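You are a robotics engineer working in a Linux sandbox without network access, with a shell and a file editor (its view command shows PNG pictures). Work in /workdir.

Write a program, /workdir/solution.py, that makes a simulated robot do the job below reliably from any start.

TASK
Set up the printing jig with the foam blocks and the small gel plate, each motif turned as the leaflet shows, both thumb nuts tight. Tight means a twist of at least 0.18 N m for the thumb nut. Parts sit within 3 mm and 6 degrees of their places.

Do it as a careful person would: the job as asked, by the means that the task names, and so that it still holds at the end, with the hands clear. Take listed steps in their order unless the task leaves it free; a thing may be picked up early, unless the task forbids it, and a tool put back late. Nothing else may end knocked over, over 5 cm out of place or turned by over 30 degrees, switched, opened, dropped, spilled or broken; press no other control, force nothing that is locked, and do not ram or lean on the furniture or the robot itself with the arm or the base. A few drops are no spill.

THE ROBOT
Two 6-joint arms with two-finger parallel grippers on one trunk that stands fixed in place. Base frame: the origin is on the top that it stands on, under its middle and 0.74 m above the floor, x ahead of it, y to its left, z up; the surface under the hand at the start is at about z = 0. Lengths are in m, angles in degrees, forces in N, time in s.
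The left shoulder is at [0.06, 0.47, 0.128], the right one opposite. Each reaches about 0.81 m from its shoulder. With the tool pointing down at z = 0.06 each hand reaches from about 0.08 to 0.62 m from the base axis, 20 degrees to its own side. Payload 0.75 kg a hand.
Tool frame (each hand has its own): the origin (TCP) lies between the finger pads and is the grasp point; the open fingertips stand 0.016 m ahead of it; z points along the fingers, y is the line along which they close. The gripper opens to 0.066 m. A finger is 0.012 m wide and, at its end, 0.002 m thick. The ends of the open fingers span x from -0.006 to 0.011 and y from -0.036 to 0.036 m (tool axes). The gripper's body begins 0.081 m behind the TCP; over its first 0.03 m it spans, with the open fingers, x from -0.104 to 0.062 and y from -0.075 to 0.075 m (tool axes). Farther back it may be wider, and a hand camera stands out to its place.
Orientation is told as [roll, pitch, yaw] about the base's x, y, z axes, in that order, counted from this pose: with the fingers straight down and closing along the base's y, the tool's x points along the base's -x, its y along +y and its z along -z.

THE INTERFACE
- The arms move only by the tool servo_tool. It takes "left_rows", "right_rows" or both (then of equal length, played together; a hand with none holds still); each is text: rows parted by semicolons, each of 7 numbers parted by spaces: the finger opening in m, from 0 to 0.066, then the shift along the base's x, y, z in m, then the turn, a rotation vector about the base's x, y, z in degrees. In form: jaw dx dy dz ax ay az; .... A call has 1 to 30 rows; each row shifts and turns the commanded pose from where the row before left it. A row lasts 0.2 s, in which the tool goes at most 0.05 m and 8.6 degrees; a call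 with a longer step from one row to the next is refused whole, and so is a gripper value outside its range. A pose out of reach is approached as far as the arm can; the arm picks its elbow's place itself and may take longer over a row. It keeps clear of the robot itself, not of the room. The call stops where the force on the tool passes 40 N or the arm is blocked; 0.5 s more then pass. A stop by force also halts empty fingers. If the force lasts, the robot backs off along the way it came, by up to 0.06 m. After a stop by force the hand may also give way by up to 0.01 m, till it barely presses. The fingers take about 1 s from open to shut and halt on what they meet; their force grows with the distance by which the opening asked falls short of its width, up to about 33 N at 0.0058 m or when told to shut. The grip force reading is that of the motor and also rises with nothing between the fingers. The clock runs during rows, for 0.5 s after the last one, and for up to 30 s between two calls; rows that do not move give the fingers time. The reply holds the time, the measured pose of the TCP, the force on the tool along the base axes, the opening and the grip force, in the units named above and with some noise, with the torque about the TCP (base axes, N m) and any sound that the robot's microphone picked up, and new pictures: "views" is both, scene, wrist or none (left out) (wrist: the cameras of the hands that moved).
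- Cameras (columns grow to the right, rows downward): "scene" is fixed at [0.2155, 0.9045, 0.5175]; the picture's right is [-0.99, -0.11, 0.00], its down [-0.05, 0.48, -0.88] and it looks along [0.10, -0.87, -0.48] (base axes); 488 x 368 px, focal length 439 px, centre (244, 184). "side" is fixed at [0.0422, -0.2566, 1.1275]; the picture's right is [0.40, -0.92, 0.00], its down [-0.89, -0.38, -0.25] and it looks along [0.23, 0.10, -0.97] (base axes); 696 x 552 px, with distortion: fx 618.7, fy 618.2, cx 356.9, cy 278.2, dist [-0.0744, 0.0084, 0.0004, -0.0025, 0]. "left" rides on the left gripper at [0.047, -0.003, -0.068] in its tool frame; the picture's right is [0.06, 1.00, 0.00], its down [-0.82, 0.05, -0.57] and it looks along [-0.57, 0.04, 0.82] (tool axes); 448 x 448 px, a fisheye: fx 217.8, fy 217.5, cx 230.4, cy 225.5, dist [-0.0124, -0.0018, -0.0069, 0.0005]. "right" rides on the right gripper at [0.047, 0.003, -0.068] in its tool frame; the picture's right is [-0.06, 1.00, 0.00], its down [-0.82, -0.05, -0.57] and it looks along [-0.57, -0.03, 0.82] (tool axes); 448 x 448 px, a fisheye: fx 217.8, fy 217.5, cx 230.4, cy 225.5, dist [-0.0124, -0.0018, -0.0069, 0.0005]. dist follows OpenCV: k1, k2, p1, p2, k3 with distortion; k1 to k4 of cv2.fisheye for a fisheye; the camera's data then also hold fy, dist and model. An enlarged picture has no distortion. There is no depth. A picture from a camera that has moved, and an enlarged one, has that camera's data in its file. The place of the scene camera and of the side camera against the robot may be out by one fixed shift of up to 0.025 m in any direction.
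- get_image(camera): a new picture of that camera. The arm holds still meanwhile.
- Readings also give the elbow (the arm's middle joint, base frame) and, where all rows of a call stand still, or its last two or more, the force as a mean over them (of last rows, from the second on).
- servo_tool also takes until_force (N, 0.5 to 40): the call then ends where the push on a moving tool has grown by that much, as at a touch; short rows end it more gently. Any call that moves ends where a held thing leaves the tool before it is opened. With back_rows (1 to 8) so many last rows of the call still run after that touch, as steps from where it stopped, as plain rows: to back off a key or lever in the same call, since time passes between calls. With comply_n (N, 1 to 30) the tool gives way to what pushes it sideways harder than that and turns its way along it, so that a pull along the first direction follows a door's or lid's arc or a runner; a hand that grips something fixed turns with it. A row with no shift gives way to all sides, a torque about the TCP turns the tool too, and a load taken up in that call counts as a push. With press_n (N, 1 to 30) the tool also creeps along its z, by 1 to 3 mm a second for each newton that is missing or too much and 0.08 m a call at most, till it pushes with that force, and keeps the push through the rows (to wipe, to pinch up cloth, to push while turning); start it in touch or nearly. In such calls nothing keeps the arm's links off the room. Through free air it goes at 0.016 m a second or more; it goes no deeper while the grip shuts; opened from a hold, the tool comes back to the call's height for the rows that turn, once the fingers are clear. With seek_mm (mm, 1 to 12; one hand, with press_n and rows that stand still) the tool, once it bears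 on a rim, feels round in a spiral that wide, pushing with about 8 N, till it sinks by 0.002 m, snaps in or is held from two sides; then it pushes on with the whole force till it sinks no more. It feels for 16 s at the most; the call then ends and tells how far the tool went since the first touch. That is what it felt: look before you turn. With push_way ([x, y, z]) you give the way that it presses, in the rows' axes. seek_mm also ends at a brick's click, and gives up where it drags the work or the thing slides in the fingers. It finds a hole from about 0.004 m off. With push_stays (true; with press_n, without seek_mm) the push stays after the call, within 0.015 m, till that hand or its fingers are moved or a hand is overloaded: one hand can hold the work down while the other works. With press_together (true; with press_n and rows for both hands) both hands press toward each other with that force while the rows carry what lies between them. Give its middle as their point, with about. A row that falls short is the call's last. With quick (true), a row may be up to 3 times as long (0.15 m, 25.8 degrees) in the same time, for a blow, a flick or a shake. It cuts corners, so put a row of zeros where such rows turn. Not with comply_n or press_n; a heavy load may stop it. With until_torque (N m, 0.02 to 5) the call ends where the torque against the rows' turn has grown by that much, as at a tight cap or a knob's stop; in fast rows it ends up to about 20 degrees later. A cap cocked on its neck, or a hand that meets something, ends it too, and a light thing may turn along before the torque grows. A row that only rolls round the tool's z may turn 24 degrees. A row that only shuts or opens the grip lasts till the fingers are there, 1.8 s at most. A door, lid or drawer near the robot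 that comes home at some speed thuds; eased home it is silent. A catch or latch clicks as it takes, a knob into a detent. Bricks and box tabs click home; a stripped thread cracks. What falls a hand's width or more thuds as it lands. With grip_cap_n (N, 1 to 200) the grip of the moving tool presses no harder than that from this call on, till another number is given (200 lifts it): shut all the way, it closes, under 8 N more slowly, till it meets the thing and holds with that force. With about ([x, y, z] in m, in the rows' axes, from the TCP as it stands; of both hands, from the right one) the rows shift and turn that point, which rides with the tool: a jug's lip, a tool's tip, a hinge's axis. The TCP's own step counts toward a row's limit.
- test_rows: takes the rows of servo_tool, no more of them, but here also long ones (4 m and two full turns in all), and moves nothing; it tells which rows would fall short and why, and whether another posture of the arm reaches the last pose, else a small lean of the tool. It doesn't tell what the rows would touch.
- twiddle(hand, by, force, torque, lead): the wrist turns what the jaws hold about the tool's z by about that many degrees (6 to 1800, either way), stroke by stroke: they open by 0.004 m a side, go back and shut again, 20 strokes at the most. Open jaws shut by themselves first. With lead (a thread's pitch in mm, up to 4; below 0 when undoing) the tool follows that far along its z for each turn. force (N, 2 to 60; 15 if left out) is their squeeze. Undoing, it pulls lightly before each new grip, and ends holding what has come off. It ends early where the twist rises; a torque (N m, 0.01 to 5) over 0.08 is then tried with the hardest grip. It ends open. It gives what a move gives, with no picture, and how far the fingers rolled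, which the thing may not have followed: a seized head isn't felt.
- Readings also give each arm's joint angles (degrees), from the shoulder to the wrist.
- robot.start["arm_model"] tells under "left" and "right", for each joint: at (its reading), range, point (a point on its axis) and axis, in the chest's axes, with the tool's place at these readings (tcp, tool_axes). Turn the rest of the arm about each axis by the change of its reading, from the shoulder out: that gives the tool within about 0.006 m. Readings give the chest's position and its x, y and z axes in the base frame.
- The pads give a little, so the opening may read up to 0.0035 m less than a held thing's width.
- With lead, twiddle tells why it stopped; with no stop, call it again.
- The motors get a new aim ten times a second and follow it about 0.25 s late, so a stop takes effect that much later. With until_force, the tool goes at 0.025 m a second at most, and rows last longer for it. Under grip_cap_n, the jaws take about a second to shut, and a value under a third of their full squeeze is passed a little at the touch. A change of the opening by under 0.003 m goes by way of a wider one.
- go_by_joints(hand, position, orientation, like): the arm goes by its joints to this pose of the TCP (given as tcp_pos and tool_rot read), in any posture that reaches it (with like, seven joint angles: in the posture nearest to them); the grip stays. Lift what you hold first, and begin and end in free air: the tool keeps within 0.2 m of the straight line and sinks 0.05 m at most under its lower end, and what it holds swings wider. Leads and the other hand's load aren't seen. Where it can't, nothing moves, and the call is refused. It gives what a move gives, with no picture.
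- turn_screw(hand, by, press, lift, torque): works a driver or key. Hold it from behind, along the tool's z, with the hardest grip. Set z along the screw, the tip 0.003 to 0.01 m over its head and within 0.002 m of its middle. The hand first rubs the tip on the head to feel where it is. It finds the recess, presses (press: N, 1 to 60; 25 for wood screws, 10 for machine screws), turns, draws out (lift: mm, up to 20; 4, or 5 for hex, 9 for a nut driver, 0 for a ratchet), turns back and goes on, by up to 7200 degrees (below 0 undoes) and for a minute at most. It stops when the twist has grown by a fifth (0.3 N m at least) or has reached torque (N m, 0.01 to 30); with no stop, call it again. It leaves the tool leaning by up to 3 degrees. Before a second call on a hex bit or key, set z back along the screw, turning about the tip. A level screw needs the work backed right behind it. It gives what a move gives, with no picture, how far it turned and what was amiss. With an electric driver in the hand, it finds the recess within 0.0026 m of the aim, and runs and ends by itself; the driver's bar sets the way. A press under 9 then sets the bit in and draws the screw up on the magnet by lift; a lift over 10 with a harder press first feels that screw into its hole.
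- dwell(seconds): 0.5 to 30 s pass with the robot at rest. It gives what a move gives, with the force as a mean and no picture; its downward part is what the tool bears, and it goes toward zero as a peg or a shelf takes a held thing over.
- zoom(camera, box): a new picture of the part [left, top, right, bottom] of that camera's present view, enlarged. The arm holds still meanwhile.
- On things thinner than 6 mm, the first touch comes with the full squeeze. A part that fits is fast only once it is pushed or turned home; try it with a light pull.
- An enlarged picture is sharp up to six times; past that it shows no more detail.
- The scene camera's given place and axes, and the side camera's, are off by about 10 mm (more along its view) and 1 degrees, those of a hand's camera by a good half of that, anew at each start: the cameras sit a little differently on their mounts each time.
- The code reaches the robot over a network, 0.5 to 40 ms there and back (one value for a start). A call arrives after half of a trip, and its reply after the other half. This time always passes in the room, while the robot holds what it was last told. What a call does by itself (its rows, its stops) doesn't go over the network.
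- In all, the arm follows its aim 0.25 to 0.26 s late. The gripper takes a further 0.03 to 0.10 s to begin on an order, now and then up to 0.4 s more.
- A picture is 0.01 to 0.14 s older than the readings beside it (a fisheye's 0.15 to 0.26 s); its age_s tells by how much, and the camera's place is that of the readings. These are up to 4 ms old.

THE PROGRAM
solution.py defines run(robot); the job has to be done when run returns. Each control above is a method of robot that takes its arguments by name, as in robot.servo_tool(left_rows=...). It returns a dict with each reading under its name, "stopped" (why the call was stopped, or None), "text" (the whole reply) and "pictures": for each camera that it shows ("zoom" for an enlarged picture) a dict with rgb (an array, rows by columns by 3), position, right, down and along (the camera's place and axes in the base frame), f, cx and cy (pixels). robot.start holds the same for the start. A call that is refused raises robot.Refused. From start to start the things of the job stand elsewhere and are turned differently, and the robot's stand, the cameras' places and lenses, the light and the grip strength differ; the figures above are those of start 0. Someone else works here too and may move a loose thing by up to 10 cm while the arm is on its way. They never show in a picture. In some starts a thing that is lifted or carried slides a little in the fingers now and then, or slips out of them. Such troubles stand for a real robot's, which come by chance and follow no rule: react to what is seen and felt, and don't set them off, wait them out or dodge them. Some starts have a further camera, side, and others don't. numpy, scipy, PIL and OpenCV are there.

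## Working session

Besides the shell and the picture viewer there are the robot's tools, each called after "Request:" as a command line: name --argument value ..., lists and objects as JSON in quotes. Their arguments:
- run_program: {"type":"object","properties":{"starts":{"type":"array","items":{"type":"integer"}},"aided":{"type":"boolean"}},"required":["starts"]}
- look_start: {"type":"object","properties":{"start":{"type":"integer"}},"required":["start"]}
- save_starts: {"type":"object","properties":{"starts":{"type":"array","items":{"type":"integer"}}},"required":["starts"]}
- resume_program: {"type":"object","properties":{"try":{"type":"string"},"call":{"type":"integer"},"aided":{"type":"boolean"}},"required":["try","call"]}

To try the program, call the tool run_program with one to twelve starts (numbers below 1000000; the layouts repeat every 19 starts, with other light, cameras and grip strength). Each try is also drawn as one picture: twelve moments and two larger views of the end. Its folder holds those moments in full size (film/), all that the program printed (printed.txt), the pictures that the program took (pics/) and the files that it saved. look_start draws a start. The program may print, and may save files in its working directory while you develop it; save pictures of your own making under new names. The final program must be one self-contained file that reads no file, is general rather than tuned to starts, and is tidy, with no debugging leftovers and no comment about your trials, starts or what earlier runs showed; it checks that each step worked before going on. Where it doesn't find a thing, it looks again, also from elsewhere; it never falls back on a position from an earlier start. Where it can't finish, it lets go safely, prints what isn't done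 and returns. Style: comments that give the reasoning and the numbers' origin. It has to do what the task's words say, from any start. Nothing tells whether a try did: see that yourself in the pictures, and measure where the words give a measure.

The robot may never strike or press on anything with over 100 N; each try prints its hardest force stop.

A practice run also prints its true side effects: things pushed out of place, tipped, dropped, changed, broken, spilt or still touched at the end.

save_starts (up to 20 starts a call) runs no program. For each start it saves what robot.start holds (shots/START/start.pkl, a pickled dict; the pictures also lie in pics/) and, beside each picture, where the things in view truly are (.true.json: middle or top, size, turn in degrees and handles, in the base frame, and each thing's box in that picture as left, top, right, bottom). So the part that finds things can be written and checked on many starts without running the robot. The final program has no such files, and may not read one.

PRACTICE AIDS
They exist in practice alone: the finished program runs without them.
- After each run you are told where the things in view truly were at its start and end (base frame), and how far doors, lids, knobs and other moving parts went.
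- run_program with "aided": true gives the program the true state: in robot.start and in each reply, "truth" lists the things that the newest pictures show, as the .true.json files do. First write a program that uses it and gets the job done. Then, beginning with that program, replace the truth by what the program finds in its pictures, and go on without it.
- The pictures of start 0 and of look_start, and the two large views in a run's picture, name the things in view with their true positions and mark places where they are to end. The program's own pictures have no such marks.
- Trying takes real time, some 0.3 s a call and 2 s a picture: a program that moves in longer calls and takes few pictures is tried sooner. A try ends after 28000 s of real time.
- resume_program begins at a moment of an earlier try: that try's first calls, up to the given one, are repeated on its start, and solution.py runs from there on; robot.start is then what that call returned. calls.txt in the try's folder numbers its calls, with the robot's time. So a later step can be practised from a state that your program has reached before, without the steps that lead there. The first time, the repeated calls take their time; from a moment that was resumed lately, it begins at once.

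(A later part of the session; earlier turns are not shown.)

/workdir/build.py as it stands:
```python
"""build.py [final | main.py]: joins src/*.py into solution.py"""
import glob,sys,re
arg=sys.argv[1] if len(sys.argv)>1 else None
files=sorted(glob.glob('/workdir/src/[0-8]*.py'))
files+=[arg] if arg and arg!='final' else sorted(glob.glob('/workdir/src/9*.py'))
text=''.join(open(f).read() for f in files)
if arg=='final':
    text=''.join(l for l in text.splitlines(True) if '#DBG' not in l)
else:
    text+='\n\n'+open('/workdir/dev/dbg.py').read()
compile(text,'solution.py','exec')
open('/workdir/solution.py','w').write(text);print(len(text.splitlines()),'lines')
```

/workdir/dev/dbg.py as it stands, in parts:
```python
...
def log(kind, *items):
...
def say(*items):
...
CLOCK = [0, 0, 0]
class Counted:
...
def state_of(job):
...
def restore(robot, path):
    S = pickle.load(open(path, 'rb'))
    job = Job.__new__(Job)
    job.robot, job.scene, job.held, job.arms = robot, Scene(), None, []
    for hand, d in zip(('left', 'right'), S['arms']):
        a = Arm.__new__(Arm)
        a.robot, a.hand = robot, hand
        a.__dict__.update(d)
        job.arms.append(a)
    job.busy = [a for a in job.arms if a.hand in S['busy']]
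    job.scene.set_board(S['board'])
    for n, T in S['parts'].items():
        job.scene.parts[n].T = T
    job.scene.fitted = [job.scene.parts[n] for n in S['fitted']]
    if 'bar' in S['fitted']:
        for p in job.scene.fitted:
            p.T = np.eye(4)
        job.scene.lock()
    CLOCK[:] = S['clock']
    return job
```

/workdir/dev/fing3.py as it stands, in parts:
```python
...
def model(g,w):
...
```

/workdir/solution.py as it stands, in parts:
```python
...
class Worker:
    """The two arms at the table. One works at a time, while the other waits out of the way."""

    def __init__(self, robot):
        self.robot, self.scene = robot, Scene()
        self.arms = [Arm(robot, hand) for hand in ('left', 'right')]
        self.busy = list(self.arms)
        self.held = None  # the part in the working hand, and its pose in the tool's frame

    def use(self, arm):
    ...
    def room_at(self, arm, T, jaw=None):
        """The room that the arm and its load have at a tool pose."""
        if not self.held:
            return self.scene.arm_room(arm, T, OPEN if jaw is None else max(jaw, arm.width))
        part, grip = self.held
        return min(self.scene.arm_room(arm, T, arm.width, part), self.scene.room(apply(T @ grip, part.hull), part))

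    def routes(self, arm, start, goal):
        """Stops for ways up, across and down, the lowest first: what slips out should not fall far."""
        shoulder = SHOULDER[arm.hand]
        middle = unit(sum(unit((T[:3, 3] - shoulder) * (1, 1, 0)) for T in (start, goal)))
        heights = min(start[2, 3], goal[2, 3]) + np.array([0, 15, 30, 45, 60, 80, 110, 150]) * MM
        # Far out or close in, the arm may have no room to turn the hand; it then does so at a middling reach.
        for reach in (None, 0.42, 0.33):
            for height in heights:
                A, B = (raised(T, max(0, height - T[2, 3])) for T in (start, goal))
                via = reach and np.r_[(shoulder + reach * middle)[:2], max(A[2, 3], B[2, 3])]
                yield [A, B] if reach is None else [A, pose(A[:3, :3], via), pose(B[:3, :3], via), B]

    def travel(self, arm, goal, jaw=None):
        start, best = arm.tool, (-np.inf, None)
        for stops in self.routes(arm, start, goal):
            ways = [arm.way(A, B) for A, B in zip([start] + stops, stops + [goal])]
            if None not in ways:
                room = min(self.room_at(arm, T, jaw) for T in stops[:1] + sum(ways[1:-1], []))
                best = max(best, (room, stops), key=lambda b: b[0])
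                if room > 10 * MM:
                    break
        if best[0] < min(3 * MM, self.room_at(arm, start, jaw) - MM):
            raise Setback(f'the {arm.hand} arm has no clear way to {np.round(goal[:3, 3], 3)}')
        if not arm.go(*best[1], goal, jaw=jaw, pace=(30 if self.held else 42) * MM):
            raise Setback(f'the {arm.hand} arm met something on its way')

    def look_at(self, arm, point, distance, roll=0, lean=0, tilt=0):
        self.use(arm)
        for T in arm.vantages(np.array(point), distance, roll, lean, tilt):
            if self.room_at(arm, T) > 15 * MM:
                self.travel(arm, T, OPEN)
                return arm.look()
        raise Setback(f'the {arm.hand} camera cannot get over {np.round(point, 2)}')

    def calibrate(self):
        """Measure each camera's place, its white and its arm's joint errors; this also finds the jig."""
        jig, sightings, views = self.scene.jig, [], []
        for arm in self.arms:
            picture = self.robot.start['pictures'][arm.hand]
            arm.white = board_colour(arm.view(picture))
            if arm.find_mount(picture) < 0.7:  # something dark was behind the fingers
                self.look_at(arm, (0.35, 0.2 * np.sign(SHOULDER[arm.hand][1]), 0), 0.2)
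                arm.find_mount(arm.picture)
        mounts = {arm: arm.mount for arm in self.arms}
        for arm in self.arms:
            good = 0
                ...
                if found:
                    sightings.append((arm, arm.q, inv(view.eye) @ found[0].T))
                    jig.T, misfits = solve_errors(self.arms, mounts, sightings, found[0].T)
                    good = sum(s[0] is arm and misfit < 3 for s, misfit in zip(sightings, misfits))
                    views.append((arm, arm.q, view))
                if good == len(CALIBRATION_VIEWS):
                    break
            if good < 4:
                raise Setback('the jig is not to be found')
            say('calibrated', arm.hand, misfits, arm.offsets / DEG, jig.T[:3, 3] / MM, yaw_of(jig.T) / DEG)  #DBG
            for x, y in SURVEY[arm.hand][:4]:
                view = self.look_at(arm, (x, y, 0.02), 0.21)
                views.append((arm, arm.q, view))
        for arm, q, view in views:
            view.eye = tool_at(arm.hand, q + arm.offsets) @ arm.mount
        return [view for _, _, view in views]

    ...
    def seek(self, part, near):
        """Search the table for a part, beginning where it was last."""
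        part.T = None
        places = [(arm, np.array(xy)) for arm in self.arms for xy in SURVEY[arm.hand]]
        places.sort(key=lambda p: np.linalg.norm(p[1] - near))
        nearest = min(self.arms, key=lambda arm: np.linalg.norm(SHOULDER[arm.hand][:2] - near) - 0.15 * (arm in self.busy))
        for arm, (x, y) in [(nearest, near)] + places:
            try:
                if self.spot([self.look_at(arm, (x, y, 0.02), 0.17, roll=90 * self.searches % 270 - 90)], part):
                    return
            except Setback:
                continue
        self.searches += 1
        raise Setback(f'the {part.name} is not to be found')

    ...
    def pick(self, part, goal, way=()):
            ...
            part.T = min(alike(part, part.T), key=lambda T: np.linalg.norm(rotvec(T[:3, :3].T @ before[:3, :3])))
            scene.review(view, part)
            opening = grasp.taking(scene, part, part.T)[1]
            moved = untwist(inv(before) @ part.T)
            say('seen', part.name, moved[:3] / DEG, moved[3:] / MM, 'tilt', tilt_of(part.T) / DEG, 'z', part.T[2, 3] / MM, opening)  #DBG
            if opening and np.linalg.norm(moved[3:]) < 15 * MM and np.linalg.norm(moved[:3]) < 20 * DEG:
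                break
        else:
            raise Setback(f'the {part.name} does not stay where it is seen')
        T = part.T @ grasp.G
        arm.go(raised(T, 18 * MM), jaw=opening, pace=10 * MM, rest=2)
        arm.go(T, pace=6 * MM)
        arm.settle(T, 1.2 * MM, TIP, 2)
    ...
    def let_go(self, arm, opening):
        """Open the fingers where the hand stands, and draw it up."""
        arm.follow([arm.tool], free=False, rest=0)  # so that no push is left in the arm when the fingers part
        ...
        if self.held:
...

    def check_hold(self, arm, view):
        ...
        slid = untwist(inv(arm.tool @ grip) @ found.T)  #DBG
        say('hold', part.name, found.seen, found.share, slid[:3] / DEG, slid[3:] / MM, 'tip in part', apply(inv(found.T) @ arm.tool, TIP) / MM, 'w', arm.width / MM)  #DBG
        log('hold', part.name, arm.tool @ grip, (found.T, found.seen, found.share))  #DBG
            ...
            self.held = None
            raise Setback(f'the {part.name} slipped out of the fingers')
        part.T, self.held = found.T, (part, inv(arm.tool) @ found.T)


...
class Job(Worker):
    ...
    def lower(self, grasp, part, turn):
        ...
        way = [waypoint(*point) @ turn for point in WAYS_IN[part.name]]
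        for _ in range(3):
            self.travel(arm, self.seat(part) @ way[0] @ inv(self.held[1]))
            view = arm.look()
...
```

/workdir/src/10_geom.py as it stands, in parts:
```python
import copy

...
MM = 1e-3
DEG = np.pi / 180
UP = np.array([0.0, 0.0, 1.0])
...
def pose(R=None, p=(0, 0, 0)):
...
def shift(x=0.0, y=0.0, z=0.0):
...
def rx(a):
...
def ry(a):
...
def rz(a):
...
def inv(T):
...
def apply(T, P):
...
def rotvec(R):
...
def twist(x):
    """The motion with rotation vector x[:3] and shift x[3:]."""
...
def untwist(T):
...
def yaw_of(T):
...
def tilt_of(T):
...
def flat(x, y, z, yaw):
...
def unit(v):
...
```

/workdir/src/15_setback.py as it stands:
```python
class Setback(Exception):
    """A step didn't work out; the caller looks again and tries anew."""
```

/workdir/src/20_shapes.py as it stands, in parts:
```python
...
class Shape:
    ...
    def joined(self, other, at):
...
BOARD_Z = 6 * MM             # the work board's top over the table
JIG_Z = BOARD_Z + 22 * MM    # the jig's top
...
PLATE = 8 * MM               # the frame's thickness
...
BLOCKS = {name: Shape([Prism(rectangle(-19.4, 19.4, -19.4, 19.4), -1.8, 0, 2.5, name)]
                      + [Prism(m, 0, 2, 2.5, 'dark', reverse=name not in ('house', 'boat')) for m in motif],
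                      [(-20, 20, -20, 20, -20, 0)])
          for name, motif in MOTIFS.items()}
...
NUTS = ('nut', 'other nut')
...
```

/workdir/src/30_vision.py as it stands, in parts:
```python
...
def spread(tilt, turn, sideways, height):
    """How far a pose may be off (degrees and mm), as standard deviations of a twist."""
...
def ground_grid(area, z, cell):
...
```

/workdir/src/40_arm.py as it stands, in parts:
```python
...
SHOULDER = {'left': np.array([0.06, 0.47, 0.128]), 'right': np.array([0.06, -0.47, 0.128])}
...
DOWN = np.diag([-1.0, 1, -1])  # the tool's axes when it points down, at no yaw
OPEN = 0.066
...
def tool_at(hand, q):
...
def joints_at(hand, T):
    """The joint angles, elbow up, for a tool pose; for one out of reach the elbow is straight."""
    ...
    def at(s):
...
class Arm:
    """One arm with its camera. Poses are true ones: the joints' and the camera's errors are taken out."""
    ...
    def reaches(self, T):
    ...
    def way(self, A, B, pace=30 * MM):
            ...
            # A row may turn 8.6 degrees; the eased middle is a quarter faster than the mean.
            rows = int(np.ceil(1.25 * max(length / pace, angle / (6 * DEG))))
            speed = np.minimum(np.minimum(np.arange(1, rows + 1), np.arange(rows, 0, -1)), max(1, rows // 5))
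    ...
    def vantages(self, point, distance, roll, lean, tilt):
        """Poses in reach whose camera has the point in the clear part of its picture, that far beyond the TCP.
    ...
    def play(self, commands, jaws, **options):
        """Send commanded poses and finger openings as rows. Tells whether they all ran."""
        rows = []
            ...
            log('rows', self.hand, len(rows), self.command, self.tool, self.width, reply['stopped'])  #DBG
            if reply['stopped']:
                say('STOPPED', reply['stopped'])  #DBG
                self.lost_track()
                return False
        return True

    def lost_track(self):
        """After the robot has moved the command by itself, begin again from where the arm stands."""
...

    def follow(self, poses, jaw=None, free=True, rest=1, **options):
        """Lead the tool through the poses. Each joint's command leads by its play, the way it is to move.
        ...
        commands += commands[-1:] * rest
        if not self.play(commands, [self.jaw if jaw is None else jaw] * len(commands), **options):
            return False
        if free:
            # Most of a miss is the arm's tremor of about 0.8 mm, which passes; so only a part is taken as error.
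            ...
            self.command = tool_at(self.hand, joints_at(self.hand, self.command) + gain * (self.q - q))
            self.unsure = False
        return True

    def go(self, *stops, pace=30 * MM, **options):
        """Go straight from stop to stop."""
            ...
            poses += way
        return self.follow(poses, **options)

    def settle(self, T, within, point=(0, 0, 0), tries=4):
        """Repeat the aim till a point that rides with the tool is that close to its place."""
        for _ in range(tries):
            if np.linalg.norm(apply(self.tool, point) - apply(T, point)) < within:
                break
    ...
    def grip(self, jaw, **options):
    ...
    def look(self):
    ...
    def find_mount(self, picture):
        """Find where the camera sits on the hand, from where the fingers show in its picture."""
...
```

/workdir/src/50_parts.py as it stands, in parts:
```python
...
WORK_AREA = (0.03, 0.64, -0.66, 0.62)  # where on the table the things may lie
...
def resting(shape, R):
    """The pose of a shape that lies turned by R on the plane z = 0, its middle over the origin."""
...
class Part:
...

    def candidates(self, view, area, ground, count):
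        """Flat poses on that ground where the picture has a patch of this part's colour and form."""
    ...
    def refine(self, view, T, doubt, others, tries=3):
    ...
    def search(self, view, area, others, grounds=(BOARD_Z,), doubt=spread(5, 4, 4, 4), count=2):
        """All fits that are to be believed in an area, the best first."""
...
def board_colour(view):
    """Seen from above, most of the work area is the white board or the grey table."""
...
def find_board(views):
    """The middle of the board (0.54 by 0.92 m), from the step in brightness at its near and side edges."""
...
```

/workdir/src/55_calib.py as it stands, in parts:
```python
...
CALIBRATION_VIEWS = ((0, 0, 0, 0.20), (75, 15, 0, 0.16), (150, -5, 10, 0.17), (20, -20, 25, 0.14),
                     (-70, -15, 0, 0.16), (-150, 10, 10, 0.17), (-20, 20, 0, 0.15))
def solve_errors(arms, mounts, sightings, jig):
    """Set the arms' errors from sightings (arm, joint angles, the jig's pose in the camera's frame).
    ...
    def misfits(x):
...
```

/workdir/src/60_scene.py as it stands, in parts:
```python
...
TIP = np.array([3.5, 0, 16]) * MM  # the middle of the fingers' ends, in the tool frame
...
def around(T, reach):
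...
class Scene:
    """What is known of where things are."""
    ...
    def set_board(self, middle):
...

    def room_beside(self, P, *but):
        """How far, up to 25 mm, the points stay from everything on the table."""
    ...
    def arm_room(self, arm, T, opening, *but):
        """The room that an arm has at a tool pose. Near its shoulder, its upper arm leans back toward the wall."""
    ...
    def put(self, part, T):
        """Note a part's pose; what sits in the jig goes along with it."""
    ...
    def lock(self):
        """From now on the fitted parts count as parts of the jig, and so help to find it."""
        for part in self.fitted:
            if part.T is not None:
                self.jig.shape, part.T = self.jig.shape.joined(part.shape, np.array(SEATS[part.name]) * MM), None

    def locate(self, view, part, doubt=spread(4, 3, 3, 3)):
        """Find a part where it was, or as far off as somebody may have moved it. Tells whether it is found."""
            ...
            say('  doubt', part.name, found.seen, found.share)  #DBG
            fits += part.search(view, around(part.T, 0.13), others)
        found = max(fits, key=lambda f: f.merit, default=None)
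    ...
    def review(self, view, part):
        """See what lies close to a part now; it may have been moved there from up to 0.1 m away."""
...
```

```bash
cd /workdir && cat dev/leaf.py; python3 -c "
import cv2
im=cv2.imread('dev/leaf.png');print(im.shape)"
```

```text
import sys; sys.path.insert(0,'/workdir/dev')
from vis0 import *
from sheet import sheet
import json,glob
ims=[]
for s in range(19):
    S=pickle.load(open(f'shots/{s}/start.pkl','rb'))
    tr={}
    for f in glob.glob(f'shots/{s}/pics/*.true.json'):
        for t in json.load(open(f))['things']:
            if 'centre' in t: tr[t['name']]=t
    c=np.array(tr.get('leaflet',{'centre':[.572,.002,.139]})['centre'])
    up=np.array([0.193,0,0.271]);up/=np.linalg.norm(up);x=np.array([0,-1,0.])
    T=T_of(np.array([x,up,np.cross(x,up)]).T,c)
    v=View(S['pictures']['side' if 'side' in S['pictures'] else 'scene'])
    im=v.rect(inv(v.T)@T,-.03,.19,-.19,0.03,0.0008)
    ims.append((str(s),im[:,:,::-1]))
sheet(ims,'dev/s.png',7,220)
(1098, 1392, 3)
```

```bash
cd /workdir && cp -r src src_old_025 && python3 - <<'E'
import re
def sub(f,a,b,n=1):
    s=open(f).read(); assert s.count(a)>=1,(f,a); open(f,'w').write(s.replace(a,b) if n==0 else s.replace(a,b,n))
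sub('src/40_arm.py',"angle / (6 * DEG))))","angle / (7.8 * DEG))))")
sub('src/40_arm.py',"""            if reply['stopped']:
""","""            [say('HEARD', line) for line in reply['text'].splitlines() if 'sound' in line or 'hear' in line]  #DBG
            if reply['stopped']:
""")
sub('src/50_parts.py',"""    def candidates(self""",'''    def turned_like(self, T, model):
        """Of the poses in which the part looks as it does at T, the one that is turned most like model."""
        R = T[:3, :3].T @ model[:3, :3]
        turn = np.arctan2(R[1, 0] - R[0, 1], R[0, 0] + R[1, 1])
        return T @ pose(rz(round(turn / self.period) * self.period if self.period else turn))

    def candidates(self''')
sub('src/60_scene.py',"""        for part in self.fitted:
            if part.T is not None:
                self.jig.shape, part.T = self.jig.shape.joined(part.shape, np.array(SEATS[part.name]) * MM), None
""","""        jig = self.jig
        for part in self.fitted:
            if part.T is not None:
                jig.shape, part.T = jig.shape.joined(part.shape, np.array(SEATS[part.name]) * MM), None
            if part.name == 'frame':  # it covers the jig, which is from then on recognised by it
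                jig.colour, jig.marks, jig.period, jig.outline = part.colour, part.marks, part.period, part.outline
                jig.postures = [shift(z=-PLATE)]
""")
sub('src/60_scene.py',"""            fits += part.search(view, around(part.T, 0.13), others)""",
"""            fits += part.search(view, around(part.T, 0.13), others, self.grounds(part, part.T[:2, 3]))""")
sub('src/60_scene.py',"""    def room_beside(""",'''    def grounds(self, part, near):
        """The heights at which a part may lie about there: on the board, or on the jig and what sits in it."""
        if part is self.jig or np.linalg.norm(near - self.jig.T[:2, 3]) > 0.2:
            return (BOARD_Z,)
        return BOARD_Z, JIG_Z - 6 * MM, JIG_Z + 10 * MM

    def room_beside(''')
E
cat > src/65_plan.py <<'E'


# ---------------------------------------------------------------- choosing grasps

class Handling:
    """How a part is gripped: across its width at a point of its top (mm), with the fingers' ends one of depths below
    it, and the hand turned by one of turns (at 0 the fingers close along the part's y). A part that is to be
    screwed is best held in line with the wrist's axis, which lies beside the middle of the fingers' ends."""

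    def __init__(self, width, depths, turns, point=(0, 0, 0), force=18, screwed=False):
        self.width, self.depths, self.turns, self.force = width * MM, depths, turns, force
        self.point, self.tip = np.array(point) * MM, TIP * (0.3 if screwed else 1, 1, 1)
        self.pitches, self.pitch_cost = (range(-20, 21, 5), 3) if screwed else (range(-30, 31, 10), 0.12)


# A seated block stands 10 mm out of its pocket. Beside a neighbour it is held by its top 5 mm and let drop that far.
HANDLING = {name: Handling(40, (13, 8.5, 5), (0, 90, 180, 270)) for name in BLOCKS}
HANDLING['bar'] = Handling(16, (13, 5.5), (90, 270))
HANDLING['gel'] = Handling(56, (16, 10.5), (90, 270), (0, 0, 8.5))
HANDLING['frame'] = Handling(14, (14,), (0, 180), (0, 70, 18), force=33)
HANDLING['nut'] = HANDLING['other nut'] = Handling(25, (8,), range(0, 360, 30), force=33, screwed=True)
TUMBLED = Handling(25, (4,), (), (0, 0, -5))  # a nut that doesn't stand is held by the middle of its knob

HOVER = 32 * MM  # how far over a grasp the hand stops to look


def raised(T, height):
    return shift(z=height) @ T


class Grasp:
    """The tool's pose G in a part's frame. The hand may pitch about the line along which the fingers close."""

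    def __init__(self, scene, arm, part, handling, turn, pitch, depth):
        self.scene, self.arm, self.part, self.width, self.force = scene, arm, part, handling.width, handling.force
        R = rz(turn * DEG) @ DOWN @ ry(pitch * DEG)
        self.G = pose(R, handling.point - R @ (handling.tip - depth * MM * UP))
        self.cost = handling.pitch_cost * abs(pitch) + 0.5 * (handling.depths[0] - depth)
        self.label = (arm.hand, turn, pitch, depth)  #DBG

    def carried(self):
        """The part's pose while it is held."""
        return self.arm.tool @ inv(self.G)

    def room(self, T, opening):
        return self.scene.arm_room(self.arm, T @ self.G, opening, self.part)

    def strain(self, T):
        """The cost of working at this pose of the part, which grows as the arm stretches; inf if out of reach."""
        tool = T @ self.G
        if not (self.arm.reaches(tool) and self.arm.reaches(raised(tool, HOVER + 5 * MM))):
            return np.inf
        q = joints_at(self.arm.hand, raised(tool, HOVER)) / DEG
        return 0.012 * max(0, 58 - q[2]) ** 2 + 0.3 * max(0, abs(q[5]) - 155) + 0.3 * max(0, q[4] - 116)

    def taking(self, T):
        """The cost of gripping the part at T, and the opening to come with."""
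        cost = self.cost + self.strain(T)
        for gap in (7, 4.5, 2.5) if cost < np.inf else ():
            opening = min(self.width + 2 * gap * MM, OPEN)
            room = min(self.room(raised(T, h), opening) for h in (0, 10 * MM, HOVER))
            if room > 1.5 * MM:
                return cost + (7 - gap) + max(0, 4 - room / MM), opening
        return np.inf, None

    def drop(self, T, most=7.5 * MM):
        """How far over T the part must be let go for the hand to have room; inf if that is more than most."""
        return next((h for h in np.arange(0, most + 1e-6, 0.75 * MM)
                     if self.room(raised(T, h), self.width + 4 * MM) > 0.2 * MM), np.inf)

    def leaving(self, T, way=()):
        """The cost of leaving the part at T, to which it comes by these poses."""
        cost = max(self.strain(step) for step in (T, *way))
        return cost + self.drop(T) / MM if cost < np.inf else cost

    def stroke(self, T):
        """The turns, 2 degrees apart, of the longest clockwise stroke that this grasp allows on a nut at T."""
        turns = np.arange(0, -720, -6)
        free = [self.strain(P) < np.inf and self.room(P, self.width + 12 * MM) > 2 * MM
                for P in (T @ pose(rz(a * DEG)) for a in turns[:60])]
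        best = run = []
        for turn, ok in zip(turns, free * 2):  # the wrist's stops always leave a gap
            run = run + [turn] if ok else []
            best = max(best, run, key=len)
        return [pose(rz(a * DEG)) for a in range(best[0], best[-1] - 1, -2)] if best else []


def all_grasps(scene, arms, part, turns=None):
    handling = HANDLING[part.name]
    return [Grasp(scene, arm, part, handling, turn, pitch, depth) for arm in arms for turn in turns or handling.turns
            for pitch in handling.pitches for depth in handling.depths]


def free_spots(scene, part, near):
    """Level poses with room all round, where both arms reach; those closest to near come first."""
    points = part.shape.points()
    lowest = points[points[:, 2] < part.shape.low[2] + MM]
    places = ground_grid((0.1, 0.5, -0.3, 0.3), 0, 0.02)[..., :2].reshape(-1, 2)
    for x, y in sorted(places, key=lambda xy: np.linalg.norm(xy - near)):
        for yaw in np.arange(0, part.period or 1, 45 * DEG):
            ground = scene.ground(apply(flat(x, y, 0, yaw), lowest * 1.2 + np.sign(lowest) * 8 * MM))
            T = flat(x, y, ground[0] - part.shape.low[2], yaw)
            # Not across the board's edge; and a nut may roll a little.
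            if ground.min() == ground.max() and scene.room_beside(apply(T, lowest), part) > (18 if part.period else 24) * MM:
                yield T


def spins(part, T):
    """The poses in which the part looks as it does at T."""
    return [T @ pose(rz(turn)) for turn in np.arange(0, 2 * np.pi - 0.01, part.period or 30 * DEG)]


def plan_righting(scene, arms, part):
    """For a nut that has tumbled: the grasp, and the pose to leave it in, as upright as the hand can pitch it.

    The hand's body lets it pitch by about 40 degrees each way, so a nut on its top takes two rounds."""
    level = np.arctan2(part.T[2, 1], part.T[2, 0]) / DEG  # the turn at which the fingers close level
    grasps = [(abs(pitch), turn, Grasp(scene, arm, part, TUMBLED, turn, pitch, 4))
              for arm in arms for turn in level + np.arange(0, 360, 30) for pitch in range(-180, 180, 5)
              if abs(part.T[2, :3] @ rz(turn * DEG)[:, 1]) < 0.15]
    grasps = [(pitch + 0.5 * g.taking(part.T)[0], turn, g) for pitch, turn, g in grasps if (part.T @ g.G)[2, 2] < -0.7]
    cost, turn, grasp = min(grasps, key=lambda e: e[0])
    spots = list(islice(free_spots(scene, part, (0.3, -0.25)), 12)) if cost < np.inf else []
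    for tilt in sorted(range(-180, 180, 5), key=abs):
        lying = shift(z=part.shape.low[2]) @ resting(part.shape, ry(tilt * DEG) @ rz(-turn * DEG))
        poses = [T @ lying for spot in spots for T in spins(part, spot)] if (lying @ grasp.G)[2, 2] < -0.7 else []
        for T in sorted(poses, key=grasp.strain):
            if grasp.strain(T) < 10 and grasp.drop(T, 0) == 0:
                say('plan righting', grasp.label, tilt_of(part.T) / DEG, tilt, T[:3, 3] / MM)  #DBG
                return grasp, T, False
    raise Setback(f'no grasp stands the {part.name} up')


def plan(scene, arms, part, goal, way):
    """The grasp, the pose to bring the part to, and whether that is the goal or a spot to grip it anew at."""
    if part.name in NUTS and tilt_of(part.T) > 22 * DEG:
        return plan_righting(scene, arms, part)
    taking = {g: g.taking(part.T)[0] for g in all_grasps(scene, arms, part)}
    endings = [(g.leaving(T, [goal @ step @ inv(goal) @ T for step in way]), g, T)
               for g in taking for T in spins(part, goal)]
    cost, grasp, T = min(((taking[g] + cost, g, T) for cost, g, T in endings), key=lambda e: e[0])
    if cost < np.inf:
        say('plan', part.name, grasp.label, cost)  #DBG
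        return grasp, T, True
    firsts = [g for g in taking if taking[g] < np.inf]
    seconds = {g: cost for cost, g, _ in sorted(endings, key=lambda e: -e[0]) if cost < np.inf}
    options = []
    for spot in free_spots(scene, part, goal[:2, 3]) if firsts and seconds else ():
        first, T = min(((g, T) for g in firsts for T in spins(part, spot)), key=lambda e: taking[e[0]] + e[0].strain(e[1]))
        second = min(seconds, key=lambda g: seconds[g] + g.cost + g.strain(T))
        cost = taking[first] + first.leaving(T) + second.taking(T)[0] + seconds[second]
        if cost < np.inf:
            options.append((cost, first, T))
            if len(options) == 30:
                break
    if not options:
        raise Setback(f'no grasp brings the {part.name} to its place')
    cost, grasp, T = min(options, key=lambda e: e[0])
    say('plan relay', part.name, grasp.label, cost, T[:3, 3] / MM)  #DBG
    return grasp, T, False
E
sed -i 's/^import copy$/import copy\nfrom itertools import islice/' src/10_geom.py
cat > src/70_moves.py <<'E'


# ---------------------------------------------------------------- looking, carrying, gripping

PARK = {'left': pose(DOWN, (0.28, 0.47, 0.2)), 'right': pose(DOWN, (0.28, -0.47, 0.2))}
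# Points that each arm surveys; the first four of each cover the work area, and the later ones serve a second search.
SURVEY = {'left': ((0.42, 0.06), (0.44, 0.35), (0.22, 0.36), (0.18, 0.08), (0.33, 0.2), (0.35, 0.52), (0.35, -0.08)),
          'right': ((0.43, -0.17), (0.44, -0.45), (0.24, -0.46), (0.18, -0.2), (0.35, -0.32), (0.12, -0.05))}


class Worker:
    """The two arms at the table. One works at a time, while the other waits out of the way."""

    def __init__(self, robot):
        self.robot, self.scene = robot, Scene()
        self.arms = [Arm(robot, hand) for hand in ('left', 'right')]
        self.busy = list(self.arms)
        self.held = None  # the Grasp in which the working hand holds a part

    def use(self, arm):
        for other in self.busy:
            if other is not arm:
                self.travel(other, PARK[other.hand], OPEN)
        self.busy = [arm] if arm else []

    def room_at(self, arm, T, jaw=None):
        """The room that the arm and its load have at a tool pose."""
        if not self.held:
            return self.scene.arm_room(arm, T, OPEN if jaw is None else max(jaw, arm.width))
        part = self.held.part
        load = apply(T @ inv(self.held.G), part.hull)
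        # A part may have been moved unseen, so loads keep over the height of the parts anyway.
        return min(self.scene.arm_room(arm, T, arm.width, part), self.scene.room(load, part), load[:, 2].min() - JIG_Z)

    def routes(self, arm, start, goal):
        """Stops for ways up, across and down, the lowest first: what slips out should not fall far."""
        shoulder = SHOULDER[arm.hand]
        middle = unit(sum(unit((T[:3, 3] - shoulder) * (1, 1, 0)) for T in (start, goal)))
        heights = min(start[2, 3], goal[2, 3]) + np.array([0, 15, 30, 45, 60, 80, 110, 150]) * MM
        # Far out or close in, the arm may have no room to turn the hand; it then does so at a middling reach.
        for reach in (None, 0.42, 0.33):
            for height in heights:
                A, B = (raised(T, max(0, height - T[2, 3])) for T in (start, goal))
                via = reach and np.r_[(shoulder + reach * middle)[:2], max(A[2, 3], B[2, 3])]
                yield [A, B] if reach is None else [A, pose(A[:3, :3], via), pose(B[:3, :3], via), B]

    def travel(self, arm, goal, jaw=None):
        start, best = arm.tool, (-np.inf, None)
        for stops in self.routes(arm, start, goal):
            ways = [arm.way(A, B) for A, B in zip([start] + stops, stops + [goal])]
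            if None not in ways:
                room = min(self.room_at(arm, T, jaw) for T in stops[:1] + sum(ways[1:-1], []))
                best = max(best, (room, stops), key=lambda b: b[0])
                if room > 10 * MM:
                    break
        if best[0] < min(3 * MM, self.room_at(arm, start, jaw) - MM):
            raise Setback(f'the {arm.hand} arm has no clear way to {np.round(goal[:3, 3], 3)}')
        arm.go(*best[1], goal, jaw=jaw, pace=(30 if self.held else 42) * MM)

    def look_at(self, arm, point, distance, roll=0, lean=0, tilt=0):
        for T in arm.vantages(np.array(point), distance, roll, lean, tilt):
            if self.room_at(arm, T) > 15 * MM:
                self.use(arm)
                self.travel(arm, T, OPEN)
                return arm.look()
        raise Setback(f'the {arm.hand} camera cannot get over {np.round(point, 2)}')

    def calibrate(self):
        """Measure each camera's place, its white and its arm's joint errors; this also finds the jig.

        Returns the pictures of the jig and those of the table."""
        jig, sightings, shots = self.scene.jig, [], ([], [])
        for arm in self.arms:
            picture = self.robot.start['pictures'][arm.hand]
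            arm.white = board_colour(arm.view(picture))
            if arm.find_mount(picture) < 0.7:  # something dark was behind the fingers
                self.look_at(arm, (0.35, 0.2 * np.sign(SHOULDER[arm.hand][1]), 0), 0.2)
                arm.find_mount(arm.picture)
        mounts = {arm: arm.mount for arm in self.arms}
        for arm in self.arms:
            good = 0
            for roll, lean, tilt, distance in CALIBRATION_VIEWS * 2:
                aim = (0.3, -0.04, JIG_Z) if jig.T is None else jig.T[:3, 3]
                try:
                    view = self.look_at(arm, aim, distance, roll, lean, tilt)
                except Setback:
                    continue
                shots[roll == 0].append((arm, arm.q, view))
                found = jig.search(view, WORK_AREA, [], doubt=spread(4, 4, 12, 8))
                if found:
                    sightings.append((arm, arm.q, inv(view.eye) @ found[0].T))
                    jig.T, misfits = solve_errors(self.arms, mounts, sightings, found[0].T)
                    good = sum(s[0] is arm and misfit < 3 for s, misfit in zip(sightings, misfits))
                if good == len(CALIBRATION_VIEWS):
                    break
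            if good < 4:
                raise Setback('the jig is not to be found')
            say('calibrated', arm.hand, len(misfits), misfits.max(), arm.offsets / DEG, jig.T[:3, 3] / MM, yaw_of(jig.T) / DEG)  #DBG
            for x, y in SURVEY[arm.hand][:4]:
                view = self.look_at(arm, (x, y, 0.02), 0.21)
                shots[1].append((arm, arm.q, view))
        for arm, q, view in shots[0] + shots[1]:
            view.eye = tool_at(arm.hand, q + arm.offsets) @ arm.mount
        return [[view for _, _, view in group] for group in shots]

    def spot(self, views, part, grounds=(BOARD_Z,)):
        """Take the clearest sighting of a part in these pictures. Tells whether there is one."""
        others = self.scene.others(part)
        found = [(f.share - np.linalg.norm(f.T[:3, 3] - view.eye[:3, 3]), f) for view in views
                 for f in part.search(view, WORK_AREA, others, grounds, count=2 if part.period else 5)]
        if found:
            self.scene.put(part, max(found, key=lambda f: f[0])[1].T)
        say('spot', part.name, len(found), found and (part.T[:3, 3] / MM, round(yaw_of(part.T) / DEG), round(tilt_of(part.T) / DEG), round(max(found, key=lambda f: f[0])[1].share, 2)))  #DBG
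        return bool(found)

    def survey(self):
        of_jig, of_table = self.calibrate()
        self.scene.set_board(find_board(of_jig + of_table))
        say('board', self.scene.board / MM)  #DBG
        # Coloured parts come first, so that their dark motifs and shadows aren't taken for the dark parts.
        for name in ('frame', *BLOCKS, 'gel', 'bar', *NUTS):
            self.spot(of_table, self.scene.parts[name])

    def seek(self, part, near):
        """Search for a part: from three sides about where it was last, then over the whole table, twice."""
        nearest = min(self.arms, key=lambda arm: np.linalg.norm(SHOULDER[arm.hand][:2] - near) - 0.15 * (arm in self.busy))
        places = sorted(((arm, xy) for arm in self.arms for xy in SURVEY[arm.hand]),
                        key=lambda p: (p[0] is not nearest, np.linalg.norm(p[1] - near)))
        looks = [(nearest, near, roll) for roll in (0, 90, -90)] + [(*p, roll) for roll in (0, 110) for p in places]
        for arm, xy, roll in looks:
            try:
                view = self.look_at(arm, (*xy, 0.02), max(0.14, 1.4 * part.size), roll)
            except Setback:
                continue
            if self.spot([view], part, self.scene.grounds(part, np.array(xy))):
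                return
        raise Setback(f'the {part.name} is not to be found')

    def pick(self, part, goal, way):
        """Grip a part so that it can be brought to its goal, or nearer. Returns the rest of the plan."""
        scene = self.scene
        for _ in range(6):
            if part.T is None:
                self.seek(part, goal[:2, 3])
            grasp, target, final = plan(scene, self.arms, part, goal, way)
            arm, before = grasp.arm, part.T
            self.use(arm)
            self.travel(arm, raised(part.T @ grasp.G, HOVER), OPEN)
            view = arm.look()
            if not scene.locate(view, part):
                self.seek(part, before[:2, 3])
                continue
            part.T = part.turned_like(part.T, before)
            if part.name in NUTS and tilt_of(part.T) < 12 * DEG:  # it stands level; the picture tells that less well
                part.T = flat(*part.T[:3, 3], yaw_of(part.T))
            scene.review(view, part)
            opening, moved = grasp.taking(part.T)[1], untwist(inv(before) @ part.T)
            say('seen', part.name, moved[:3] / DEG, moved[3:] / MM, 'tilt', tilt_of(part.T) / DEG, 'z', part.T[2, 3] / MM, opening)  #DBG
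            if opening and np.linalg.norm(moved[3:]) < 15 * MM and np.linalg.norm(moved[:3]) < 20 * DEG:
                self.close_on(grasp, opening)
                # The fingers square and centre the part; only along their faces it stays as it lay.
                grasp.G = grasp.G @ twist(untwist(inv(part.T @ grasp.G) @ arm.tool) * (0, 1, 0, 1, 0, 1))
                self.held = grasp
                return target, final
        raise Setback(f'the {part.name} does not stay where it is seen')

    def close_on(self, grasp, opening):
        """Come down from over a part and shut the fingers on it."""
        arm, T = grasp.arm, grasp.part.T @ grasp.G
        arm.go(raised(T, 18 * MM), jaw=opening, pace=10 * MM, rest=2)
        arm.go(T, pace=6 * MM, free=False)
        if arm.tool[2, 3] - T[2, 3] < 4.5 * MM:  # else a finger has landed on something
            arm.settle(T, 1.2 * MM, TIP)
            arm.grip(0, grip_cap_n=grasp.force)
        say('grip', untwist(inv(T) @ arm.tool)[3:] / MM, 'width', arm.width / MM)  #DBG
        if not -4.5 * MM < arm.width - grasp.width < 2 * MM:
            self.let_go(arm, opening)
            raise Setback(f'the fingers did not close on the {grasp.part.name}')

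    def let_go(self, arm, opening):
        """Open the fingers where the hand stands, and draw it up."""
        if self.held:
            self.held.part.T, self.held = self.held.carried(), None
        arm.follow([arm.tool], free=False, rest=0)  # so that no push is left in the arm when the fingers part
        arm.grip(min(opening, OPEN))
        self.lift(arm, HOVER)

    def lift(self, arm, height, jaw=None):
        """Go straight up, as far toward that height as the arm reaches."""
        ends = (raised(arm.tool, h) for h in np.linspace(height, 0, 5))
        arm.go(next(T for T in ends if arm.way(arm.tool, T)), jaw=jaw, pace=12 * MM)

    def check_hold(self, view):
        """See how the part sits in the fingers. It can tilt only about the line along which they close."""
        grasp, part = self.held, self.held.part
        if grasp.arm.width < grasp.width - 6 * MM:
            raise Setback(f'the {part.name} slipped out of the fingers')
        doubt = spread(1, 2, 2.5, 2.5)
        doubt[:2] += (1 if part.name in NUTS else 5) * DEG * np.abs(grasp.G[:2, 1])
        found = part.refine(view, grasp.carried(), doubt, (), 8)
        slid = untwist(inv(grasp.carried()) @ found.T)  #DBG
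        say('hold', part.name, found.seen, found.share, slid[:3] / DEG, slid[3:] / MM, 'tip in part', apply(inv(found.T) @ grasp.arm.tool, TIP) / MM, 'w', grasp.arm.width / MM)  #DBG
        log('hold', part.name, grasp.carried(), (found.T, found.seen, found.share))  #DBG
        part.T, grasp.G = found.T, inv(found.T) @ grasp.arm.tool

    def set_down(self, spot):
        grasp, arm = self.held, self.held.arm
        self.travel(arm, raised(spot, 20 * MM) @ grasp.G)
        self.check_hold(arm.look())
        arm.go(raised(spot, min(grasp.drop(spot), 8 * MM) - 1.5 * MM) @ grasp.G, pace=6 * MM, free=False)
        self.let_go(arm, grasp.width + 12 * MM)
        grasp.part.T = spot

    def free_hand(self):
        """After a setback: put down what the hand still holds, or find what it has lost."""
        grasp = self.held
        if grasp is None:
            return
        arm, part = grasp.arm, grasp.part
        arm.grip(0)
        if arm.width < grasp.width - 6 * MM:
            near, part.T, self.held = arm.tool[:2, 3], None, None
            self.seek(part, near)
            return
        spots = (T for spot in free_spots(self.scene, part, arm.tool[:2, 3]) for T in spins(part, spot))
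        spot = next((T for T in spots if grasp.leaving(T) < 10), None)
        if spot is None:
            raise Setback(f'there is no room to put the {part.name} down')
        self.set_down(spot)
E
cat > src/75_fitting.py <<'E'


# ---------------------------------------------------------------- fitting the parts into the jig

# Each part's place in the jig (mm), in the leaflet's order: blocks row by row from the studs, bar, gel, frame, nuts.
SEATS = {'tree': (-18.4, 29.2, 10.5), 'heart': (-58.5, 29.2, 10.5), 'fish': (-18.4, -10.9, 10.5),
         'house': (-58.5, -10.9, 10.5), 'boat': (-18.4, -51, 10.5), 'moon': (-58.5, -51, 10.5),
         'bar': (-86.4, -11, 10.5), 'gel': (58.5, -11, 3.5), 'frame': (0, 0, 8),
         'nut': (80, 72, 24), 'other nut': (-80, 72, 24)}

# The ways in, as (x, y, z in mm from the seat, lean about x and y in degrees). The pockets leave 0.7 mm of play,
# less than the arm's tremor; so each part comes in with room to spare and is pushed against its neighbours or the
# walls. The arm is soft: a command 3 mm beyond them presses with about 1 N.
WALL_WAY = ((-3, -3, 24), (-3, -3, 6), (-3, 3, 6), (4, 2, 6), (2, 2, -2))
ROW_WAY = ((-3, -3, 24), (-3, -3, 13.5), (-3, 3, 13.5), (-3, 3, 5), (4, 1, 5), (2, 0, -2))
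NOOK_WAY = ((-3, -3, 24), (-3, -3, 13.5), (-3, 3, 13.5), (4, 2.5, 13.5), (2, 2, -2))
STUD_WAY = ((0, 0, 18), (0, 0, 11), (0, 0, 1))
WAYS_IN = {'tree': WALL_WAY, 'heart': WALL_WAY, 'fish': WALL_WAY, 'house': NOOK_WAY, 'boat': ROW_WAY, 'moon': NOOK_WAY,
           'bar': ((-4, 0, 24), (-4, 0, 13.5), (4, 0, 13.5), (2, 0, -2)),
           'gel': ((-3, -3, 22, -2, 4), (-3, -3, 9.5, -2, 4), (-3, 4, 9.5, -2, 4), (4, 3, 9.5, -2, 4),
                   (3, 3, 3, -0.5, 1), (2, 2, -2)),
           'frame': ((0, 0, 24), (0, 0, 19), (0, 0, 8), (0, 0, -6)), 'nut': STUD_WAY, 'other nut': STUD_WAY}

# Points of each part's top (mm) at which a finger presses it home and feels how high it lies.
TOUCH_POINTS = {'bar': ((0, -45, 0), (0, 45, 0)), 'gel': ((0, -45, 8.5), (0, 45, 8.5)),
                'frame': ((-57, 72, 0), (57, 72, 0), (16, -55, 0)), **{name: ((0, 0, 2),) for name in BLOCKS}}

START_OF_THREAD = 6 * MM  # how far over its seat a nut rests on the stud's tip
# Readings of the wrist's torque (N m). Its friction and the thread's make 0.05 to 0.12 of them, so TIGHT leaves
# about 0.3 on the nut, where 0.18 is asked.
DRAGGING, TIGHT = 0.19, 0.39


def waypoint(x, y, z, about_x=0, about_y=0):
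    return pose(rx(about_x * DEG) @ ry(about_y * DEG), np.array([x, y, z]) * MM)


class Job(Worker):
    def seat(self, part):
        return self.scene.jig.T @ shift(*np.array(SEATS[part.name]) * MM)

    def misplacement(self, part, T):
        """The twist from the part's seat to its pose T."""
        return untwist(inv(self.seat(part)) @ part.turned_like(T, self.seat(part)))

    def find_jig(self, arm, view):
        """Take the jig's pose from this picture; if it isn't to be seen there, look from higher up."""
        jig = self.scene.jig
        if self.scene.locate(view, jig, spread(0.7, 1, 2.5, 1.5)):
            return
        for _ in range(2):
            self.lift(arm, 60 * MM)
            if self.scene.locate(arm.look(), jig):
                raise Setback('the jig had to be found anew')
        self.free_hand()
        self.seek(jig, jig.T[:2, 3])
        raise Setback('the jig was not where it had been')

    def poke(self, *points):
        """Lead the end of the shut fingers down to the first point and on through the others, and up again.

        The points are in the jig's frame and may lie within what is touched. Returns where the end got to."""
        jig, options = self.scene.jig.T, []
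        for arm in self.arms:
            for turn in range(0, 360, 90):
                for pitch in (0, -12, 12, -25, 25):
                    R = jig[:3, :3] @ rz(turn * DEG) @ DOWN @ ry(pitch * DEG)
                    poses = [pose(R, p - R @ TIP) for p in apply(jig, points)]
                    poses = [raised(poses[0], 24 * MM)] + poses
                    if all(map(arm.reaches, poses)) and self.scene.arm_room(arm, poses[0], 0) > 0:
                        turning = np.linalg.norm(rotvec(R.T @ arm.tool[:3, :3]))
                        options.append((abs(pitch) + 40 * (arm not in self.busy) + 5 * turning, arm, poses))
        if not options:
            raise Setback('no hand reaches into the jig')
        _, arm, poses = min(options, key=lambda o: o[0])
        self.use(arm)
        self.travel(arm, poses[0], 0)
        for T in poses[1:]:
            arm.go(T, pace=5 * MM, free=False)
        end = apply(inv(jig) @ arm.tool, TIP)
        say('  poke', np.array(points[-1]) / MM, '->', end / MM)  #DBG
        self.lift(arm, 20 * MM)
        return end

    def press_home(self, part):
        """Press on a part's top. Returns by how much it stays too high."""
        points = (np.array(TOUCH_POINTS[part.name]) + SEATS[part.name]) * MM
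        return max(self.poke(p - 6 * MM * UP)[2] - p[2] for p in points)

    def nudge(self, part, side):
        """Push a part to its seat from one side, given as an axis of the jig."""
        half = np.abs(side) @ part.shape.high
        edge = apply(inv(self.scene.jig.T) @ part.turned_like(part.T, self.seat(part)), half * side - 5 * MM * UP)
        end = np.array(SEATS[part.name]) * MM + half * side
        self.poke(edge + 10 * MM * side, np.r_[end[:2], edge[2]])

    def wiggle(self, T, radius):
        """Rub the held part round its pose T in a circle, rocking it about the vertical, so that it finds its way in."""
        circle = [flat(radius * np.cos(a), radius * np.sin(a), 0, 0.4 * DEG * radius / MM * np.sin(2 * a))
                  for a in np.arange(0, 361, 30) * DEG]
        self.held.arm.follow([T @ step @ self.held.G for step in circle + [np.eye(4)]], free=False)

    def held_height(self):
        return self.misplacement(self.held.part, self.held.carried())[5]

    def lead_in(self, turn):
        """Lead the held part along its way in. Returns how far over its seat the fingers let it get."""
        grasp, arm, part = self.held, self.held.arm, self.held.part
        way = [waypoint(*point) @ turn for point in WAYS_IN[part.name]]
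        for _ in range(3):
            self.travel(arm, self.seat(part) @ way[0] @ grasp.G)
            view = arm.look()
            self.check_hold(view)
            self.find_jig(arm, view)
            off = untwist(inv(self.seat(part) @ way[0]) @ part.T)
            if np.linalg.norm(off[3:]) < 4 * MM and np.linalg.norm(off[:3]) < 2.5 * DEG:
                break
        seat = self.seat(part)
        drop = grasp.drop(seat @ turn, 9.5 * MM)
        if drop == np.inf:
            raise Setback(f'the {part.name} sits too deep in the fingers')
        for T in way[1:]:
            arm.go(seat @ raised(T, max(0, drop - 5 * MM - T[2, 3]) if drop else 0) @ grasp.G, pace=4 * MM, free=False)
            e = untwist(inv(seat) @ grasp.carried() @ inv(turn))  #DBG
            say('  at', T[:3, 3] / MM, '->', e[3:] / MM, e[:3] / DEG, 'drop', drop / MM)  #DBG
        return drop

    def insert(self, turn):
        """Put the held part into its seat, as deep as the fingers let it, and let it go."""
        for _ in range(3):
            deep_enough = self.lead_in(turn) + 3 * MM
            for radius in (1.5 * MM, 2.5 * MM, 3.5 * MM):
                if self.held_height() > deep_enough:
                    say('  wiggle', self.held_height() / MM)  #DBG
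                    self.wiggle(raised(self.seat(self.held.part) @ turn, self.held_height() - 6 * MM), radius)
            if self.held_height() < deep_enough:
                break
        self.let_go(self.held.arm, self.held.width + 4 * MM)

    def bed(self, part):
        """Check that a part sits in its place, and help it in if it nearly does. Tells whether it sits."""
        for attempt in range(4):
            arm = self.busy[0]
            if attempt:
                self.lift(arm, 20 * MM, OPEN)
            view = arm.look()
            found = self.scene.locate(view, part)
            if part.name != 'frame':  # which hides the jig
                self.find_jig(arm, view)
            if not found:
                self.seek(part, part.T[:2, 3])
            off = self.misplacement(part, part.T)
            say('PLACED', part.name, off[3:] / MM, off[:3] / DEG)  #DBG
            aside, high, tilt = np.abs(off[3:5]).max(), off[5], np.linalg.norm(off[:2])
            if max(aside, high) > 16 * MM or abs(off[2]) > 15 * DEG or tilt > 35 * DEG:
                return False
            # A block shows its pose well. The others fill their places, so for them the height tells all.
            if part.name in BLOCKS and aside < 2.5 * MM and high < 2.5 * MM and tilt < 4 * DEG and abs(off[2]) < 4 * DEG:
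                return True
            if aside < (2.5 if part.name in BLOCKS else 6) * MM and abs(off[2]) < 4 * DEG and self.press_home(part) < 2 * MM:
                return True
            if part.name == 'frame':  # it hangs on the studs, or lies beside them
                return False
            # Push from the side that stands out or rides up.
            lean = off[3:5] + 20 * MM * np.array([-off[1], off[0]])
            self.nudge(part, np.eye(3)[np.abs(lean).argmax()] * np.sign(lean[np.abs(lean).argmax()]))
        return False

    def set_on_stud(self):
        """Set the held nut on its stud's tip, with the wrist wound back for a first stroke."""
        grasp, part = self.held, self.held.part
        turns = grasp.stroke(raised(self.seat(part), START_OF_THREAD))
        for _ in range(3 if turns else 0):
            self.lead_in(turns[0])
            self.wiggle(raised(self.seat(part) @ turns[0], MM), 2.5 * MM)
            say('  on stud', self.misplacement(part, grasp.carried())[3:] / MM)  #DBG
            if abs(self.held_height() - START_OF_THREAD) < 2.5 * MM:
                part.T, self.held = grasp.carried(), None
                self.turn_nut(grasp, turns, START_OF_THREAD)
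                return
        raise Setback(f'the {part.name} does not find its stud')

    def turn_nut(self, grasp, turns, height):
        """One stroke with the fingers on the nut, which is that far over its seat. Tells whether it got tight."""
        arm, seat = grasp.arm, self.seat(grasp.part)
        # The command keeps 3 mm under the nut, which sinks 1 mm a turn: that light push starts the thread.
        poses = [raised(seat @ T, height - 3 * MM - i * MM / 180) @ grasp.G for i, T in enumerate(turns)]
        i, tight = 0, 0
        try:
            while i < len(poses) - 1 and tight < 2:
                # A nut runs freely till 2 mm over its seat; then it is felt every 8 degrees, and once it drags, every 2.
                ahead = 0 if tight else 1 if arm.roll_torque > DRAGGING else 4 if height - i * MM / 180 < 2 * MM else 40
                before, i = i, min(i + ahead, len(poses) - 1)
                arm.follow(poses[i:before:-4][::-1] or [poses[i]], free=False, rest=0 if ahead > 1 else 2)
                tight = tight + 1 if arm.roll_torque > TIGHT else 0
                (ahead != 4 or i % 40 < 4) and say('  turn', 2 * i, 'M %.3f' % arm.roll_torque, 'lag', (joints_at(arm.hand, arm.command)[5] - arm.q[5]) / DEG, 'q5', arm.q[5] / DEG, self.misplacement(grasp.part, grasp.carried())[3:] / MM, arm.width / MM)  #DBG
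        finally:
            self.let_go(arm, grasp.width + 12 * MM)
        return tight == 2

    def screw(self, part):
        """Turn a nut on its stud till it is tight. Tells whether it is; if not, it is to be put on anew."""
        strokes = [(g, g.stroke(self.seat(part))) for g in all_grasps(self.scene, self.arms, part, turns=(0,))]
        grasp, turns = max(strokes, key=lambda s: len(s[1]) - 0.3 * s[0].cost + 10 * (s[0].arm in self.busy))
        say('screw', grasp.label, 2 * len(turns))  #DBG
        arm, height, tight, turned = grasp.arm, self.misplacement(part, part.T)[5], False, 0
        self.use(arm)
        while turns and turned < 12:  # the thread has 6 turns
            part.T = raised(self.seat(part) @ turns[-1 if tight else 0], height)
            self.travel(arm, raised(part.T @ grasp.G, HOVER), OPEN)
            view = arm.look()
            self.find_jig(arm, view)
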